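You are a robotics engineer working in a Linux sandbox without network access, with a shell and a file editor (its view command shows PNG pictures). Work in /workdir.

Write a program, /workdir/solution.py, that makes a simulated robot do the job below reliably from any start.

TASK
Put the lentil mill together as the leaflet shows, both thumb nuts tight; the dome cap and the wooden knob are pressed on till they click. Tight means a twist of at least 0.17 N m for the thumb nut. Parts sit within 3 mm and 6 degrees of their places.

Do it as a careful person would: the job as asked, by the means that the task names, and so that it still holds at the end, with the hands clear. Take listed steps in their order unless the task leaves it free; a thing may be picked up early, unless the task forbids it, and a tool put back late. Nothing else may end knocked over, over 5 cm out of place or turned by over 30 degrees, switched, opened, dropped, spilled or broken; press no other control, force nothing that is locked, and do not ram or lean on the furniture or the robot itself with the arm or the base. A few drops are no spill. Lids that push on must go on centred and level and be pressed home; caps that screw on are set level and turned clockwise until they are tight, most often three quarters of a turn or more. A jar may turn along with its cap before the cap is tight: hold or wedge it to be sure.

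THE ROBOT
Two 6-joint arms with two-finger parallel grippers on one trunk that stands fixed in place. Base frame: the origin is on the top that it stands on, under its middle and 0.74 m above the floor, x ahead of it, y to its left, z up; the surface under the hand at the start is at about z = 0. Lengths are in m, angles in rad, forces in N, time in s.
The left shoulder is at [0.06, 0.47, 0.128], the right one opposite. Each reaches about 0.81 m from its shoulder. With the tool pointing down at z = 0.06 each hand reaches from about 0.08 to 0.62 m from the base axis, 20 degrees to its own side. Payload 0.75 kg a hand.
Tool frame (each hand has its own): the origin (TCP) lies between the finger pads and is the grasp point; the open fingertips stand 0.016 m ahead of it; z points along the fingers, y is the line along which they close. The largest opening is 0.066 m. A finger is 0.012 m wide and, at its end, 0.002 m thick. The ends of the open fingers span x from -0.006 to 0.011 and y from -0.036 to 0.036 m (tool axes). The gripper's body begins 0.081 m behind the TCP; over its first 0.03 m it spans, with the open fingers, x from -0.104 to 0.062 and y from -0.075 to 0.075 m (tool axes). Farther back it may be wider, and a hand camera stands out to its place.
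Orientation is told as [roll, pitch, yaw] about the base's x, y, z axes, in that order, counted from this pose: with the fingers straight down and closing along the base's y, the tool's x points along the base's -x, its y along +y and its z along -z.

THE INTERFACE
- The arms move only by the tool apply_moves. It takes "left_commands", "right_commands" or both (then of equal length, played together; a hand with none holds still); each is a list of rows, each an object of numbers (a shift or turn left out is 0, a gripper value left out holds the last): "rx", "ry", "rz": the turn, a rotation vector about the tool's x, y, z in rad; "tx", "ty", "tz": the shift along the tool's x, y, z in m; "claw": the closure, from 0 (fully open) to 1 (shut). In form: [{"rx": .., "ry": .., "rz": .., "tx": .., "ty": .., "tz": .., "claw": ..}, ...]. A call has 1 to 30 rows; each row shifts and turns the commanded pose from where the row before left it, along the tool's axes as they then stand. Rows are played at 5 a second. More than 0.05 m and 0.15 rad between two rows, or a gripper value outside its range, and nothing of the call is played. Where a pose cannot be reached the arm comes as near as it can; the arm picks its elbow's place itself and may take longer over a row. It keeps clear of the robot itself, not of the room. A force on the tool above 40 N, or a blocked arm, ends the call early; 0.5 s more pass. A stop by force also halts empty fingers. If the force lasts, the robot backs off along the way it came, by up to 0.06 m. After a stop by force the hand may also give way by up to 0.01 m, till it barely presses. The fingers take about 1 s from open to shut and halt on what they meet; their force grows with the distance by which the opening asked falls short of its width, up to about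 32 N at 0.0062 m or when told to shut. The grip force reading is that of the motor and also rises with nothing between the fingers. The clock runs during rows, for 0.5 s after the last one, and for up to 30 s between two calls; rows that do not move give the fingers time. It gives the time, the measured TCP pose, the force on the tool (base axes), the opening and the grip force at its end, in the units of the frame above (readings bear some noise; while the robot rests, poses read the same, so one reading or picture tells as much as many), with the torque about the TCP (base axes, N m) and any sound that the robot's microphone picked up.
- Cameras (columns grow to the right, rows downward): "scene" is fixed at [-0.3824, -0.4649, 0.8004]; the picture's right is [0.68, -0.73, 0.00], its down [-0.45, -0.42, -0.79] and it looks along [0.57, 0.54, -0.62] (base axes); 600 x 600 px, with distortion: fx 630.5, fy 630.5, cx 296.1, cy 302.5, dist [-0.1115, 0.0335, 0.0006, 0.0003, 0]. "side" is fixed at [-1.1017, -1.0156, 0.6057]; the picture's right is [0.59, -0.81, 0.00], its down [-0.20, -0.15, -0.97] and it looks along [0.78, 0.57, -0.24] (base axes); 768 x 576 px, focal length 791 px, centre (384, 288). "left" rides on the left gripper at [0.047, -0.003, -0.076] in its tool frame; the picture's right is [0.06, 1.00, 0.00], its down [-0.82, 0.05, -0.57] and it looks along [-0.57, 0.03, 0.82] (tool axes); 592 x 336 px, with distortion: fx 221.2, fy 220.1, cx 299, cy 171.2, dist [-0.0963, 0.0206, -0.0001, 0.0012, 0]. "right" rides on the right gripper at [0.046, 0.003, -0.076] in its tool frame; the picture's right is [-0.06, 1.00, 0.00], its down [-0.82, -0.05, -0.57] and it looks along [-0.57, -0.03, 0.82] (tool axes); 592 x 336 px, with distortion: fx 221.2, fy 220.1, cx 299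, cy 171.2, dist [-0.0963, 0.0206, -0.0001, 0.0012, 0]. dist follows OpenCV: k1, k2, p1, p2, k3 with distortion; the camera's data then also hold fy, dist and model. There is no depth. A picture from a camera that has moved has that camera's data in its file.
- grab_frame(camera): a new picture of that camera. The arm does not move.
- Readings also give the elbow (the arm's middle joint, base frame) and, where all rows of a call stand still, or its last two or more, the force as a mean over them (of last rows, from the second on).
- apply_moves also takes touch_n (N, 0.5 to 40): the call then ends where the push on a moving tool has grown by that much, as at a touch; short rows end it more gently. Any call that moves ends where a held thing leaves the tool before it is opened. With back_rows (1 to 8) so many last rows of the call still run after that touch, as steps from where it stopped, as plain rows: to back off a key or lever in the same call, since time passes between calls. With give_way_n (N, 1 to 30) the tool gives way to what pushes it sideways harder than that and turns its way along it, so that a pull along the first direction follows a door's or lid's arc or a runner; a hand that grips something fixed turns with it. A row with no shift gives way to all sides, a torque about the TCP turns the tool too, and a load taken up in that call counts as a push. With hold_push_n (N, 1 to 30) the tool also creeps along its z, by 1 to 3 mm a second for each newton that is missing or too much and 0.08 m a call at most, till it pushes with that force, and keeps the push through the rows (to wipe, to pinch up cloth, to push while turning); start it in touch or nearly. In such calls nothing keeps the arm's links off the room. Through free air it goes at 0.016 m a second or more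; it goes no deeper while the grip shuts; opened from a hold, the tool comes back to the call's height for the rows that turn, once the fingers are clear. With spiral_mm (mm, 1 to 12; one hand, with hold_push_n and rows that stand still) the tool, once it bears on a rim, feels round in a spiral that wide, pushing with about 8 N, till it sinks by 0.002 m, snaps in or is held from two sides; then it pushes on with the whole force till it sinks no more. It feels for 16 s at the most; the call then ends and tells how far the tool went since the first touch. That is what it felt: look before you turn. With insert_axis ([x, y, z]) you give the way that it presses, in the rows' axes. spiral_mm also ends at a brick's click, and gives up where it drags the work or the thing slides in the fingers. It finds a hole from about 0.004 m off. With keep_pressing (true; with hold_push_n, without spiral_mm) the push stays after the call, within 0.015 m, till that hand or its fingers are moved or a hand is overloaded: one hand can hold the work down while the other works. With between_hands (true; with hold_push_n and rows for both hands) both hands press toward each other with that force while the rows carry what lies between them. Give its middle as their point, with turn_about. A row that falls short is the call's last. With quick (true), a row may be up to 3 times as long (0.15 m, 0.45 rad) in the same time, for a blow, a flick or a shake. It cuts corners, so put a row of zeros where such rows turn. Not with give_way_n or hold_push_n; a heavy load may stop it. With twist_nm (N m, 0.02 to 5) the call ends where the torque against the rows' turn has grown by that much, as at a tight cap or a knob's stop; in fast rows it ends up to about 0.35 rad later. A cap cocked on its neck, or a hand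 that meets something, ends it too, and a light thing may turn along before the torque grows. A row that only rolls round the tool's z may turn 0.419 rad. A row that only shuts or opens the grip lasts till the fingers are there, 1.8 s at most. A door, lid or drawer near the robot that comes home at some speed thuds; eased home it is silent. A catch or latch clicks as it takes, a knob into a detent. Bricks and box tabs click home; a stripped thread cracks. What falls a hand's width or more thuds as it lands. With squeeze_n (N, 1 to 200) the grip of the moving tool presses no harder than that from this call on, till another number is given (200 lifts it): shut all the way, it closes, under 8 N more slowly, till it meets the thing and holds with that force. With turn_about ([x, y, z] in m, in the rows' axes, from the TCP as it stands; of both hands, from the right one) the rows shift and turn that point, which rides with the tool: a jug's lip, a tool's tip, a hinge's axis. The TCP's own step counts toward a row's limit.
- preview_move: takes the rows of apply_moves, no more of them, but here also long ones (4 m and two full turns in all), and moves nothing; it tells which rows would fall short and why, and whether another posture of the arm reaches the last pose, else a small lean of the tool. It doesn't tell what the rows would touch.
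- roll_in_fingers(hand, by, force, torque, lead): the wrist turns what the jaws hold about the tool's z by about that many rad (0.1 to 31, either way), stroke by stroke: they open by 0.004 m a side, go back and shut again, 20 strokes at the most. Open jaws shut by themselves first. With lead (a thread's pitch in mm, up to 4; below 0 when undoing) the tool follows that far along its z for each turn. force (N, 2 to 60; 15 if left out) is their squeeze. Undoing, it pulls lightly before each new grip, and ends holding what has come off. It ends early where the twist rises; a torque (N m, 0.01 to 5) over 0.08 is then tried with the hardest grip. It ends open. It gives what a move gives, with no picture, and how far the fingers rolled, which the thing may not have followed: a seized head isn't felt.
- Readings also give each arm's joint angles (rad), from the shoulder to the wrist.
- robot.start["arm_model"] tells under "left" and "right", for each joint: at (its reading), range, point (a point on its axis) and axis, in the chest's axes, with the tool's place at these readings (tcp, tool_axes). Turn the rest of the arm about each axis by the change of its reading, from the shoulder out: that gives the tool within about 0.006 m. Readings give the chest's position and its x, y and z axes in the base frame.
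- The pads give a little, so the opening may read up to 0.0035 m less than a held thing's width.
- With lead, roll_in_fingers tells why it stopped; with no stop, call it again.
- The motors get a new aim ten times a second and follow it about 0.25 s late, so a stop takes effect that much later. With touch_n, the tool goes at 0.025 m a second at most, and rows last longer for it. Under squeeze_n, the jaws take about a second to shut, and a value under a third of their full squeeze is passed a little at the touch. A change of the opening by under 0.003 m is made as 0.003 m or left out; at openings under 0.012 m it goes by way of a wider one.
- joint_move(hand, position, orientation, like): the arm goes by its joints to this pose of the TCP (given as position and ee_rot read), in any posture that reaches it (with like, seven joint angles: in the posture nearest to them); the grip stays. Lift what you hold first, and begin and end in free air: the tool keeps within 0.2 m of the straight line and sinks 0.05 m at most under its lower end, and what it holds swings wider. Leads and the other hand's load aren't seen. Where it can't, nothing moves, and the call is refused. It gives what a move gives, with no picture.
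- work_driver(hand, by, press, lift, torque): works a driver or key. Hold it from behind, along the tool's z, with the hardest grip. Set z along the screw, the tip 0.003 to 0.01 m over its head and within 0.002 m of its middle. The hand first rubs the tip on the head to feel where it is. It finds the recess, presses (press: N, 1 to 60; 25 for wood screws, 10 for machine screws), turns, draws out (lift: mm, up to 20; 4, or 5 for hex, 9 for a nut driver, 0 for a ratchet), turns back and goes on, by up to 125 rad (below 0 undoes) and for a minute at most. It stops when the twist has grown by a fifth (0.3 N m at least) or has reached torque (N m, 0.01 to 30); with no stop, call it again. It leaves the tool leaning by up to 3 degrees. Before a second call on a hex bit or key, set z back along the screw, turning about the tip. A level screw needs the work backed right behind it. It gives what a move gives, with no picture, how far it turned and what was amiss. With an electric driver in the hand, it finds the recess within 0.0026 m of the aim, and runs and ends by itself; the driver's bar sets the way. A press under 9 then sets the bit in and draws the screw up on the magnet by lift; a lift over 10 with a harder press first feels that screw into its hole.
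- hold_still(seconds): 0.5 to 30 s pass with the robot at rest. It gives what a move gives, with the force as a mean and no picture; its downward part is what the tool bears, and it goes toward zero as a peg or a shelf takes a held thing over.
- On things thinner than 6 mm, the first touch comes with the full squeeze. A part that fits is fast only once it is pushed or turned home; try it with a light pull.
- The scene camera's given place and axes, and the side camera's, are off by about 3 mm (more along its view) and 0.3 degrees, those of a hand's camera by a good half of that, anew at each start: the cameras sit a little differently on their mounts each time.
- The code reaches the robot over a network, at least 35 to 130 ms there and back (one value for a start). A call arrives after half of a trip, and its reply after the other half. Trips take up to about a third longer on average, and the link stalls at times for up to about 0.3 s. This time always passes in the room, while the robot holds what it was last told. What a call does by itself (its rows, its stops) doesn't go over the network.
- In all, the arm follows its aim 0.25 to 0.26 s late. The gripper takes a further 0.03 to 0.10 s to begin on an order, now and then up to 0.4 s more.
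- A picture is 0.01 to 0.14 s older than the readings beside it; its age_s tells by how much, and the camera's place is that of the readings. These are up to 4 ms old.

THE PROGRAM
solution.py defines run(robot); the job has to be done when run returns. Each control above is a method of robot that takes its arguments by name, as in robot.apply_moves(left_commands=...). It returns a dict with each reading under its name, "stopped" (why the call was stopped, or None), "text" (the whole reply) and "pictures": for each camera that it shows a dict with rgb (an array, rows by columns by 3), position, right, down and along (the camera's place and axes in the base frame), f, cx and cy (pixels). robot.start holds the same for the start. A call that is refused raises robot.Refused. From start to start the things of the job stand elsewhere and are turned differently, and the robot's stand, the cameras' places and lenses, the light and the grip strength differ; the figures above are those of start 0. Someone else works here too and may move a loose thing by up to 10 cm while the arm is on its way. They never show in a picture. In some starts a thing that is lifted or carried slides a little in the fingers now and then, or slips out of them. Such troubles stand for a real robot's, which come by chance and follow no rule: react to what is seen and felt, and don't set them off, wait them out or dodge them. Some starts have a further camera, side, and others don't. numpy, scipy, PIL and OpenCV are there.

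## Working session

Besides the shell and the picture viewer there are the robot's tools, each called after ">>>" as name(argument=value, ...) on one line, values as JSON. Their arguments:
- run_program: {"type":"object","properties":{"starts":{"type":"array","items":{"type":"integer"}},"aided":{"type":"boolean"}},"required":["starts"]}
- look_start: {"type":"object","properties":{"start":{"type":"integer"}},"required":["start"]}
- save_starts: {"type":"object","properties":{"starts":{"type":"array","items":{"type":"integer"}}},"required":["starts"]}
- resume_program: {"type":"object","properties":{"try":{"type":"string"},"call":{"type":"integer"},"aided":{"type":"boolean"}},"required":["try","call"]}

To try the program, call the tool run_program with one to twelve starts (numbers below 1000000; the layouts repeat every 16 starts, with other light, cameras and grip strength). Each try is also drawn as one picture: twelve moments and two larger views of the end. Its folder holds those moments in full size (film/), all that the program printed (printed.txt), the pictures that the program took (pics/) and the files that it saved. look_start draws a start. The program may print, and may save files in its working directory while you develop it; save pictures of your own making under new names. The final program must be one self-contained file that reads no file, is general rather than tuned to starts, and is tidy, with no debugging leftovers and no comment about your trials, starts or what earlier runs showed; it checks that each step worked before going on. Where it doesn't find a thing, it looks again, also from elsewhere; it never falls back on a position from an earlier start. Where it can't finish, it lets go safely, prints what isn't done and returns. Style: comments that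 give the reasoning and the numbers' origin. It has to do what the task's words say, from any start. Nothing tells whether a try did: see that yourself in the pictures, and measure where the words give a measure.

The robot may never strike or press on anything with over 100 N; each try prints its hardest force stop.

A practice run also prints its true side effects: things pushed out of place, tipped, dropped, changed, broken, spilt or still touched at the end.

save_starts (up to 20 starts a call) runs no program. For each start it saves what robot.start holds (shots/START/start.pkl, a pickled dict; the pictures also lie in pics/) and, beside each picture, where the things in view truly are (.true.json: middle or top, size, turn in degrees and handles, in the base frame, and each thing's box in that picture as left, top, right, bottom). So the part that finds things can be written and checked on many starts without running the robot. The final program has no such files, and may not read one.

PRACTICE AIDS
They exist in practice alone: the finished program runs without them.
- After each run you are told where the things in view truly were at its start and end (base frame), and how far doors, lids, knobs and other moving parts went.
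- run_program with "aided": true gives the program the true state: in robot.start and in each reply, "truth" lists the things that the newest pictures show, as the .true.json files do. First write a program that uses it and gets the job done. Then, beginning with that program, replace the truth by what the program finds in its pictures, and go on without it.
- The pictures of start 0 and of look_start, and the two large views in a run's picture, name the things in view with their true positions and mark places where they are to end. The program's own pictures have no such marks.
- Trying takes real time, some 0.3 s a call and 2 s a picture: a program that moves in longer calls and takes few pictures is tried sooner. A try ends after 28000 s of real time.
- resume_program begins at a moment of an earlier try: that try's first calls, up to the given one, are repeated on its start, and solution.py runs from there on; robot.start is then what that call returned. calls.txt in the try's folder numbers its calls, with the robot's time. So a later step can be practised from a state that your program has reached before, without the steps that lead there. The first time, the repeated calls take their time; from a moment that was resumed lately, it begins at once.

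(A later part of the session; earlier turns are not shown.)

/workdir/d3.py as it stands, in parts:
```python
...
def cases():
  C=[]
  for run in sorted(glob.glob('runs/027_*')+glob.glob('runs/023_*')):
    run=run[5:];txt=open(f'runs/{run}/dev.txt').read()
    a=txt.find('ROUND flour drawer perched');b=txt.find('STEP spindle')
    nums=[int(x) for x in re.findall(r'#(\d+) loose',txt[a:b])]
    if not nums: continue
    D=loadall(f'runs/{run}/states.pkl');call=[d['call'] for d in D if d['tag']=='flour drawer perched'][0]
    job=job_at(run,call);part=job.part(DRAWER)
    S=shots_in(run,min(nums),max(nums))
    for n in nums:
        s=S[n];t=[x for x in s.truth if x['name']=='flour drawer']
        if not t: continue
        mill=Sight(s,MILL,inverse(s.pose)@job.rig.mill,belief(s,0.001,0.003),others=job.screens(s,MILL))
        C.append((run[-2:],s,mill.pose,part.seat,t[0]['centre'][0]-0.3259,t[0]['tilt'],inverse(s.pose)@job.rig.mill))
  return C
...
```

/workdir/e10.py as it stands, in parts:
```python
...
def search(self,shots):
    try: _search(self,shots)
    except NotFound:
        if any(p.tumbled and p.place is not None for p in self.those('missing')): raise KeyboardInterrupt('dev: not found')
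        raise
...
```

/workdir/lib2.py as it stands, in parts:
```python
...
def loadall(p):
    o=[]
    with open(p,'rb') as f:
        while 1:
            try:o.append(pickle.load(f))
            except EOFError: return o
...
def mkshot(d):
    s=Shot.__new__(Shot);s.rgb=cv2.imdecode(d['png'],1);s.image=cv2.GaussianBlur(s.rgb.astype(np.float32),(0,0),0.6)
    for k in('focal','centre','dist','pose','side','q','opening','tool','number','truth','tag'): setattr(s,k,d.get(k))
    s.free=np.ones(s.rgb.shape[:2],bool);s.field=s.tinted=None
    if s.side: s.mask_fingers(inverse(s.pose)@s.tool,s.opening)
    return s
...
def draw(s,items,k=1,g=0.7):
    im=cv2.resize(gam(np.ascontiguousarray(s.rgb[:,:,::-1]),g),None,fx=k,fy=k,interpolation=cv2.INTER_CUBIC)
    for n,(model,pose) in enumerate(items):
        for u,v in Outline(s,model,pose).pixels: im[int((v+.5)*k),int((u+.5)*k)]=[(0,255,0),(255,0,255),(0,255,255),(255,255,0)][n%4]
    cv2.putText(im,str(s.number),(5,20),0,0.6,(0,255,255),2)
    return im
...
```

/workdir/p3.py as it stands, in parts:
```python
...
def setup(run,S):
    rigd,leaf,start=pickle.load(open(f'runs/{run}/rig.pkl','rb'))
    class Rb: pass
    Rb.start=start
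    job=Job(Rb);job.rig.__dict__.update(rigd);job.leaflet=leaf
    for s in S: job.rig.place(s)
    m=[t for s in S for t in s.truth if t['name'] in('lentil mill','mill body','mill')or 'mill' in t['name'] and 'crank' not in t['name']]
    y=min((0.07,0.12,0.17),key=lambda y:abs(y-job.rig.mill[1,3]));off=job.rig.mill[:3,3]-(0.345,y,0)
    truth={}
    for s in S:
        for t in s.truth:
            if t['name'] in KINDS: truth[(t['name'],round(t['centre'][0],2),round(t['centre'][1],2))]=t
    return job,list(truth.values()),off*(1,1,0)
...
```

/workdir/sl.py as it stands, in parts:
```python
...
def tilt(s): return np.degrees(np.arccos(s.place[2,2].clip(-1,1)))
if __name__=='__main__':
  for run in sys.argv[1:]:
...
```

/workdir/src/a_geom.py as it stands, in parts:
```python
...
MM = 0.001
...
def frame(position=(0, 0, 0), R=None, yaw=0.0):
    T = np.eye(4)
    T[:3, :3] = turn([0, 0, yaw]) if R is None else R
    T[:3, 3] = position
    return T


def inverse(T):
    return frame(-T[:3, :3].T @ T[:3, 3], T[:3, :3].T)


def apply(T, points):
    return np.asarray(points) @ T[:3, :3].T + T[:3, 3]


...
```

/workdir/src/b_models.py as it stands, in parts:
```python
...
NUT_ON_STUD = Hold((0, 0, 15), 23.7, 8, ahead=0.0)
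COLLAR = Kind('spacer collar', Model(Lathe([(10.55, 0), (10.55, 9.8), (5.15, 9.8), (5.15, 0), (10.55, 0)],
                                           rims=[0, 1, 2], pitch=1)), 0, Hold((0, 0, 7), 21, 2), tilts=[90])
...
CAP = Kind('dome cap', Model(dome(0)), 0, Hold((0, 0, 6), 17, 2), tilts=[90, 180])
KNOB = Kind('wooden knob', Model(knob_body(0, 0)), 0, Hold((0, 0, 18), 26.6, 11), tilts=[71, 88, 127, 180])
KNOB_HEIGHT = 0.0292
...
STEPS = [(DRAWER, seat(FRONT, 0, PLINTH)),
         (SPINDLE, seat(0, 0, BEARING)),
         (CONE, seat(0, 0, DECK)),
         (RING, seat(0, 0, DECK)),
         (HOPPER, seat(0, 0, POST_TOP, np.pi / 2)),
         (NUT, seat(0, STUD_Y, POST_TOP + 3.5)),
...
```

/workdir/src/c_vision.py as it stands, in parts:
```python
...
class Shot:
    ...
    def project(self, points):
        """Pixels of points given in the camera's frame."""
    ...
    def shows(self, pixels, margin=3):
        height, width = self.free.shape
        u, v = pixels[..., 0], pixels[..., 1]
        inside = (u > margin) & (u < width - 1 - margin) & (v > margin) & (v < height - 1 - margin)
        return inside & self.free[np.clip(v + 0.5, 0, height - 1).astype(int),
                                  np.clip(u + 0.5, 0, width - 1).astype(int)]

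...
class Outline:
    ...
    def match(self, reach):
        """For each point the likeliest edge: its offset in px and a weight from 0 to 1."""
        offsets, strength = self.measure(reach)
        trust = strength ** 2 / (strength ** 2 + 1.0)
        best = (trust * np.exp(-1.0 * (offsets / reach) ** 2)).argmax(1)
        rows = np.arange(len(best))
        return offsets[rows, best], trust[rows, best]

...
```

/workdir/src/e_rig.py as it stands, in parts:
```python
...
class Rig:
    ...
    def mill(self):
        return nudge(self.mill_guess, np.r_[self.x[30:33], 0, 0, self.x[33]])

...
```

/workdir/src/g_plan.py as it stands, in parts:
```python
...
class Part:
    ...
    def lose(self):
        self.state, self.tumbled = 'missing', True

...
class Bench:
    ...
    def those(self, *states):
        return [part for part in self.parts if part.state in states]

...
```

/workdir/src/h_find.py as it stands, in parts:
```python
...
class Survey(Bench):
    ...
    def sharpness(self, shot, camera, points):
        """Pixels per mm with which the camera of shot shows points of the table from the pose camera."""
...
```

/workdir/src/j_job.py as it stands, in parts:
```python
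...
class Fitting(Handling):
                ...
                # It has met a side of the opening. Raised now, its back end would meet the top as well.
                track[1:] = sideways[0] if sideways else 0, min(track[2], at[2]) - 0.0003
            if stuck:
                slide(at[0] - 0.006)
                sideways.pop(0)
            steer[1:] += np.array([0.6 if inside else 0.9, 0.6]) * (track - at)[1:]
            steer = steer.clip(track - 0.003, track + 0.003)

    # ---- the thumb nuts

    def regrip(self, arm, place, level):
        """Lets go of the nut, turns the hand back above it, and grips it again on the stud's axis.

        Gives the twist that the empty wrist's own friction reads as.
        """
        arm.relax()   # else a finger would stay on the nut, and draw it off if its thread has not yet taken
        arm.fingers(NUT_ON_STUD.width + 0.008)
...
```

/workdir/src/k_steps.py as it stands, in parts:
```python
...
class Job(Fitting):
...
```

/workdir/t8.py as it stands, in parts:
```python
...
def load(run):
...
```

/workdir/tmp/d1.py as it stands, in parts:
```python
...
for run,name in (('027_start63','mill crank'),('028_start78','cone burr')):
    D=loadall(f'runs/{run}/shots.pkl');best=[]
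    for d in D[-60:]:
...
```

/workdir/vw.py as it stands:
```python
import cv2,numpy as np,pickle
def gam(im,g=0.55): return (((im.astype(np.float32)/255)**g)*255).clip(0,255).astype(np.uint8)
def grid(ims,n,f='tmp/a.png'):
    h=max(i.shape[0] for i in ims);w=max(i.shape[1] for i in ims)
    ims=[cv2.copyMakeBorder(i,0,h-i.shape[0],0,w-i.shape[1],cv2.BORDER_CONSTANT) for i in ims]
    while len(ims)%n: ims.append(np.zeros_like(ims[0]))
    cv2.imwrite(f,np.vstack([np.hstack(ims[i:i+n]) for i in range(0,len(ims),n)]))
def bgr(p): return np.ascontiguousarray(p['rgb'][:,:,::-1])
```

```bash
cd /workdir && grep -A400 "^TEST" runs/038_start143/dev.txt | grep -v "CHECK\|arrive\|settle\|  search\|  tour" | sed 's/ring(.*knob([^ ]* //; s/\[.advance.*//' | cut -c1-150 | head -64; grep -h "  opening" runs/03[01278]*/dev.txt | awk '{printf "%s %.1f\n",$3,$2-$3}' | sort -n -k1 -k2 | awk '{a[$1]=a[$1]" "$2; n[$1]++} END{for(k in a){m=split(a[k],v," "); print k, n[k], v[1],v[2],v[int(m/2)+1],v[m-2],v[m-1],v[m]}}'; grep -n "def stands" -A3 src/a_geom.py; grep -n "def upright" -A5 src/a_geom.py
```

```text
TEST cone burr [ 19.   76.7 172.2] 314.6
TROUBLE dev drop 
ROUND cone burr held 3 315.8
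   DROPPED cone burr [353.  126.9 191.4]
LIES cone burr [ 29.9 112.4  14. ] 17
found 26 nut(175,135)0.64/1.8 nut(441,353)0.62/1.2 cap(551,-192)0.62/1.0 cone(48,24)0.49/0.4^120
ROUND cone burr loose 4 504.4
  shift cone burr left [0. 0. 8.] 0.028 0.046 2.096 [161.7   2.9]
   rests [(-50, 14, -7), (-24, 34, 16)]
   #70 loose 0.24 149 [36.6 16.9 19.1] 25  T[380, 183, 14] 73 17
TROUBLE the cone burr is not where it was 
ROUND cone burr missing 5 522.2
found 7 hopper(274,387)0.70/0.4 crank(405,-200)0.70/0.4 nut(176,134)0.64/1.3 collar(220,-36)0.62/1.0 cone(363,-38)0.37/1.7^90
ROUND cone burr loose 6 589.5
  shift cone burr right [0. 0. 8.] 0.028 0.046 2.133 [140.  40.]
   rests [(0, 16, -4)]
   #78 loose 0.16 147 [360.5 -49.4  11.9] -28  T[380, 183, 14] 73 17
TROUBLE the cone burr is not where it was 
ROUND cone burr missing 7 607.0
found 9 hopper(274,387)0.70/0.4 cap(551,-192)0.64/0.9 cone(87,-45)0.36/1.3^87
ROUND cone burr loose 8 664.5
  shift ring burr right [ 0.  0. 15.] 0.048 0.066 2.335 [220.  40.]
   #88 loose 0.58 310 [ 94.3 -69.1  -0.2] 90  T[89, -69, 10] 1 0
   #89 loose 0.6 311 [ 94.1 -68.8  -0.2] 91  T[89, -69, 10] 1 0
   opening 46.9 47.8 32.9
   SLID 0.208 1
   turned 0.447 0.447 44
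   #90 held 0.52 260 [ 92.7 -70.4  -0.1] 91 [-2.1 -1.4  0.4  1.6  3.1  6.1] T[88, -71, 10] 1 0
   turned 0.465 0.465 44
   #91 held 0.43 261 [214.1  35.2  24.5] 30 [-0.3  0.1  0.6  2.8 -1.   5.1] T[209, 34, 35] -59 1
   set down [ 0.7  0.4 -0.5 -4.3  1.2 -2.5]
ROUND cone burr loose 9 692.7
  shift cone burr left [-6.  -0.  10.2] 0.021 0.039 5.059 [135.1  51.4]
   rests [(5, 6, -9)]
   #92 loose 0.1 71 [ 89.1 -34.8  13.9] 117  T[380, 183, 14] 73 17
TROUBLE the cone burr is not where it was 
ROUND cone burr missing 10 707.6
found 12 hopper(274,387)0.70/0.4 crank(405,-200)0.70/0.4 nut(176,134)0.65/1.5 cone(50,22)0.39/1.3^117
ROUND cone burr loose 11 801.2
  shift cone burr left [0. 0. 8.] 0.028 0.046 0.809 [141.4  62.4]
   rests [(-44, 10, -13)]
   #105 loose 0.18 143 [45.7  9.  18.3] 5  T[380, 183, 14] 73 17
TROUBLE the cone burr is not where it was 
ROUND cone burr missing 12 817.9
ROUND cone burr loose 13 1046.1
  shift cone burr right [0. 0. 8.] 0.028 0.038 3.211 [176.2 -13.4]
   rests [(-51, 26, 8), (0, 34, 10), (-33, 40, 15)]
   #135 loose 0.31 122 [ 343.1 -357.1   19.9] -178  T[380, 183, 14] 73 17
   rests [(-48, 33, 17), (-2, 34, 21), (-33, 47, 20)]
   #136 loose 0.35 120 [ 340.9 -358.    19.1] 180  T[380, 183, 14] 73 17
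   !! stops so far: 1, the hardest at 49 N | stopped in row 4 (right hand): the force on the tool passed its limit at 49 N (the readings are from afte
ROUND cone burr missing 14 1060.0
found 9 hopper(274,387)0.70/0.4 cone(342,-345)0.41/2.9^96
ROUND cone burr loose 15 1122.7
TROUBLE no grip suits the cone burr 
ROUND cone burr missing 16 1122.7
found 7 cone(342,-345)0.42/2.0^101
ROUND cone burr loose 17 1167.2
TROUBLE no grip suits the cone burr 
ROUND cone burr missing 18 1167.2
found 14 hopper(275,388)0.68/0.7 cone(376,183)0.33/1.4^109
ROUND cone burr loose 19 1276.2
  shift cone burr left [0. 0. 8.] 0.028 0.046 0.531 [140.8  61.4]
   rests [(-33, 19, 0), (100, 30, 13), (-1, 30, 12)]
56.2 78 -1.5 -1.5 -1.2 -1.1 -1.1 -1.0
15.494 1 -0.9  -0.9   -0.9
11.0 90 -0.3 -0.3 -0.1 0.2 0.2 0.2
4.2 6 -1.3 -1.3 -1.2 -1.2 -1.1 -1.1
28.3 94 -0.7 -0.7 -0.5 0.0 0.0 0.1
21.0 97 -2.4 -2.1 -1.4 -1.0 -1.0 -0.9
19.2 58 -1.7 -1.6 -1.4 -1.3 -1.3 -1.2
6.8 8 -1.4 -1.2 -1.1 -1.1 -1.1 -1.0
17.0 82 -1.5 -1.4 -1.1 -0.9 -0.8 2.6
10.0 61 -1.6 -1.4 -1.1 -0.8 -0.8 -0.8
6.425 1 -2.4  -2.4   -2.4
47.8 90 -1.6 -1.6 -1.4 -0.5 -0.5 -0.5
23.7 157 -18.4 -18.4 -1.4 -0.7 -0.6 -0.6
26.6 88 -2.2 -2.0 -1.6 -1.2 -1.2 -1.1
16.8 58 -1.9 -1.7 -1.5 -1.3 -1.2 -1.2
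67:def stands(pose):
68-    return pose[2, 2] > 0.95
69-
70-
63:def upright(pose, height=None):
64-    return frame([*pose[:2, 3], pose[2, 3] if height is None else height], yaw=yaw_of(pose))
65-
66-
67-def stands(pose):
68-    return pose[2, 2] > 0.95
```

```bash
cd /workdir && export PYTHONPATH=/workdir:$PYTHONPATH OPENBLAS_NUM_THREADS=1; cat > tmp/d5.py <<'E'
from p3 import *
ims=[]
for st,name,c in [(141,'spindle',(114,-70,12)),(142,'spindle',(89,-155,7)),(143,'cone burr',(30,112,14)),(144,'spacer collar',(-5,-11,96)),(145,'thumb nut',(-25,-79,74)),(146,'hopper',(-4,149,23)),(148,'spindle',(27,-74,72)),(150,'hopper',(74,131,22)),(152,'wooden knob',(-24,-160,15))]:
    run=f'038_start{st}'
    rigd,leaf,start=pickle.load(open(f'runs/{run}/rig.pkl','rb'))
    class Rb: pass
    Rb.start=start
    job=Job(Rb);job.rig.__dict__.update(rigd);p=job.rig.mill[:3,3]+np.array(c)*MM
    best=None
    with open(f'runs/{run}/shots.pkl','rb') as f:
        while 1:
            try: d=pickle.load(f)
            except EOFError: break
            if d['side'] and any(t['name']==name and np.linalg.norm(np.array(t['centre'])-p)<0.008 for t in d['truth'] or []):
                s=mkshot(d);q=apply(inverse(s.pose),p);px=s.project(q)
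                if s.shows(px+np.array([(0,0),(15,15),(-15,15),(0,-15)])).all() and (best is None or np.linalg.norm(q)<best[0]): best=(np.linalg.norm(q),s,px)
    if best is None: print(st,'none');continue
    _,s,(u,v)=best;im=cv2.copyMakeBorder(draw(s,[],2),200,200,200,200,0);u,v=int(2*u)+200,int(2*v)+200
    im=np.ascontiguousarray(im[v-150:v+150,u-190:u+190]);cv2.putText(im,f'{st}#{s.number} {best[0]:.2f}',(5,20),0,0.6,(0,255,255),2);ims.append(im)
grid(ims,3)
E
python3 tmp/d5.py
```

```text
(no output)
```

View /workdir/tmp/a.png

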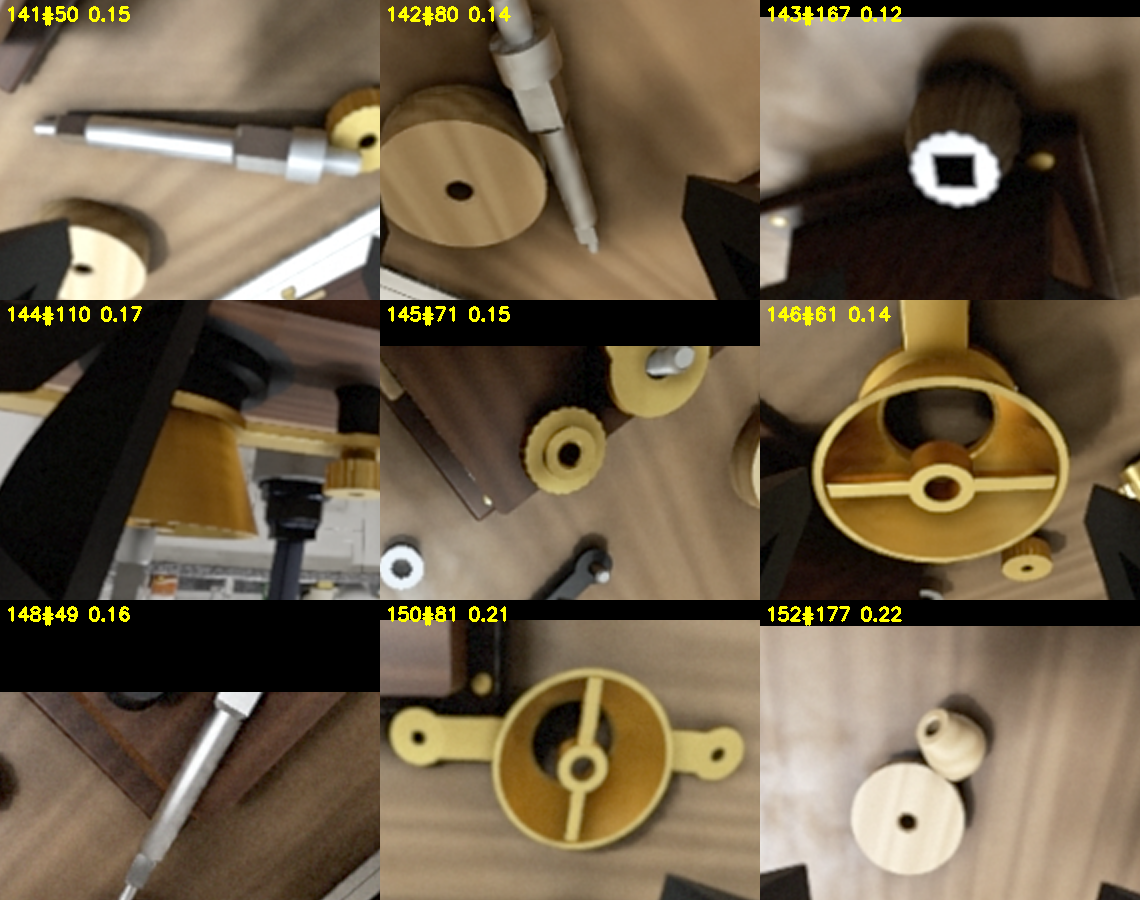

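```bash
cd /workdir && export PYTHONPATH=/workdir:$PYTHONPATH OPENBLAS_NUM_THREADS=1; cat > rp.py <<'E'
"offline replay of a search after a drop: rp.py RUN [index of DROPPED/anchor line]"
from lib2 import *
import lib2,time,re
lib2.keep=lambda *a,**k:None
lib2.log_found=lambda c,s:None
lib2.log_sight=lambda *a,**k:None
KINDS={k.name:k for k,_ in STEPS}
def tilt(p): return round(np.degrees(np.arccos(np.clip(p[2,2],-1,1))))
def state(run,which=-1,anchor='   DROPPED'):
    L=open(f'runs/{run}/dev.txt').read().split('\n');i=[n for n,l in enumerate(L) if l.startswith(anchor)][which]
    nc=sum(l.startswith('   CHECK') for l in L[:i]);d=loadall(f'runs/{run}/states.pkl')[nc-1]
    last=max(int(m) for l in L[:i] for m in re.findall(r'^   #(\d+) ',l))
    class Rb: start=d['start'];Refused=IOError
    job=Job(Rb);job.rig.__dict__.update(d['rig']);job.__dict__.update(d['job'])
    for p,x in zip(job.parts,d['parts']): p.seat,p.place,p.state,p.on_stud,p.tumbled=x
    part=(job.those('held') or [None])[0]
    m=re.match(r'   DROPPED (.*) \[(.*)\]',L[i])
    if m:
        part=part or next(p for p in job.those('loose') if p.kind.name==m[1]);part.place=frame(np.array(m[2].split(),float)*MM)
    part.lose();S=[]
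    with open(f'runs/{run}/shots.pkl','rb') as f:
        while len(S)<32:
            try: x=pickle.load(f)
            except EOFError: break
            if x['number']>last and x['tag']=='tour': S.append(mkshot(x))
            elif S: break
    return job,part,S
def replay(run,which=-1,anchor='   DROPPED',verbose=False):
    job,part,S=state(run,which,anchor);used=[]
    T=[t for s in S for t in s.truth if t['name']==part.kind.name]
    y=min((0.07,0.12,0.17),key=lambda y:abs(y-job.rig.mill[1,3]));off=(job.rig.mill[:3,3]-(0.345,y,0))*(1,1,0)
    def tour(w,s):
        for x in S:
            if x not in used: used.append(x);yield x
    def close(p,n):
        s=sorted(S,key=lambda s:-job.sharpness(s,s.pose,p[None])[0])[n]
        return None if s in used else (used.append(s) or s)
    job.tour,job.close_look=tour,close;LL=[]
    def choose(leads,*a): LL[:]=leads;return Job.choose(job,leads,*a)
    job.choose=choose;t0=time.time()
    try: job.search([])
    except Trouble: pass
    mid=lambda p:(lambda cl:(cl.min(0)+cl.max(0))/2)(apply(p,part.kind.cloud))
    def err(p): return min((round(np.linalg.norm(mid(p)-t['centre']-off)*1e3),t['tilt']) for t in T)
    print(run,part.kind.name,part.state=='loose' and (tilt(part.place),err(part.place)),len(used),round(time.time()-t0),'s',
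      sorted({(round(l.score,2),round(l.weight,1),tilt(l.place),err(l.place)[0]) for l in LL if l.sign and l.kind is part.kind},reverse=True)[:7 if verbose else 4],flush=True)
    return job,part,S,LL
if __name__=='__main__':
    for a in sys.argv[1:]:
        r,*w=a.split(':');replay(r,int(w[0]) if w else -1,*w[1:],verbose=True)
E
(python3 rp.py 038_start141 038_start146 038_start152 > tmp/o1.txt 2>&1 &  python3 rp.py 038_start143 038_start150 038_start148 > tmp/o2.txt 2>&1; wait); cat tmp/o1.txt tmp/o2.txt | sed 's/np.float64//g'
```

```text
038_start141 spindle (99, (3, 99)) 30 91 s [((0.53), (1.7), 99, 3), ((0.49), (1.7), 101, 4), ((0.39), (1.7), 96, 3), ((0.32), (1.1), 93, 78), ((0.3), (1.7), 88, 6), ((0.3), (1.0), 92, 63), ((0.28), (1.5), 89, 199)]
038_start146 hopper (0, (5, 5)) 30 39 s [((0.47), (2.7), 0, 5)]
038_start152 wooden knob False 26 34 s [((0.66), (1.9), 128, 4), ((0.47), (1.8), 85, 4), ((0.46), (1.8), 87, 4), ((0.44), (1.8), 89, 4), ((0.41), (1.8), 74, 4), ((0.4), (1.8), 88, 6), ((0.4), (1.8), 69, 5)]
038_start143 cone burr (120, (366, 17)) 7 15 s [((0.49), (0.4), 120, 366), ((0.48), (0.1), 96, 365), ((0.47), (0.1), 116, 379), ((0.46), (0.1), 0, 244), ((0.37), (2.4), 0, 5), ((0.37), (2.3), 0, 5), ((0.37), (2.3), 0, 4)]
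038_start150 hopper False 30 38 s [((0.36), (1.9), 0, 5), ((0.33), (1.9), 0, 5)]
038_start148 spindle (92, (105, 97)) 10 27 s [((0.36), (0.4), 92, 105), ((0.32), (0.6), 0, 99), (0.0, 0.0, 97, 381)]
```

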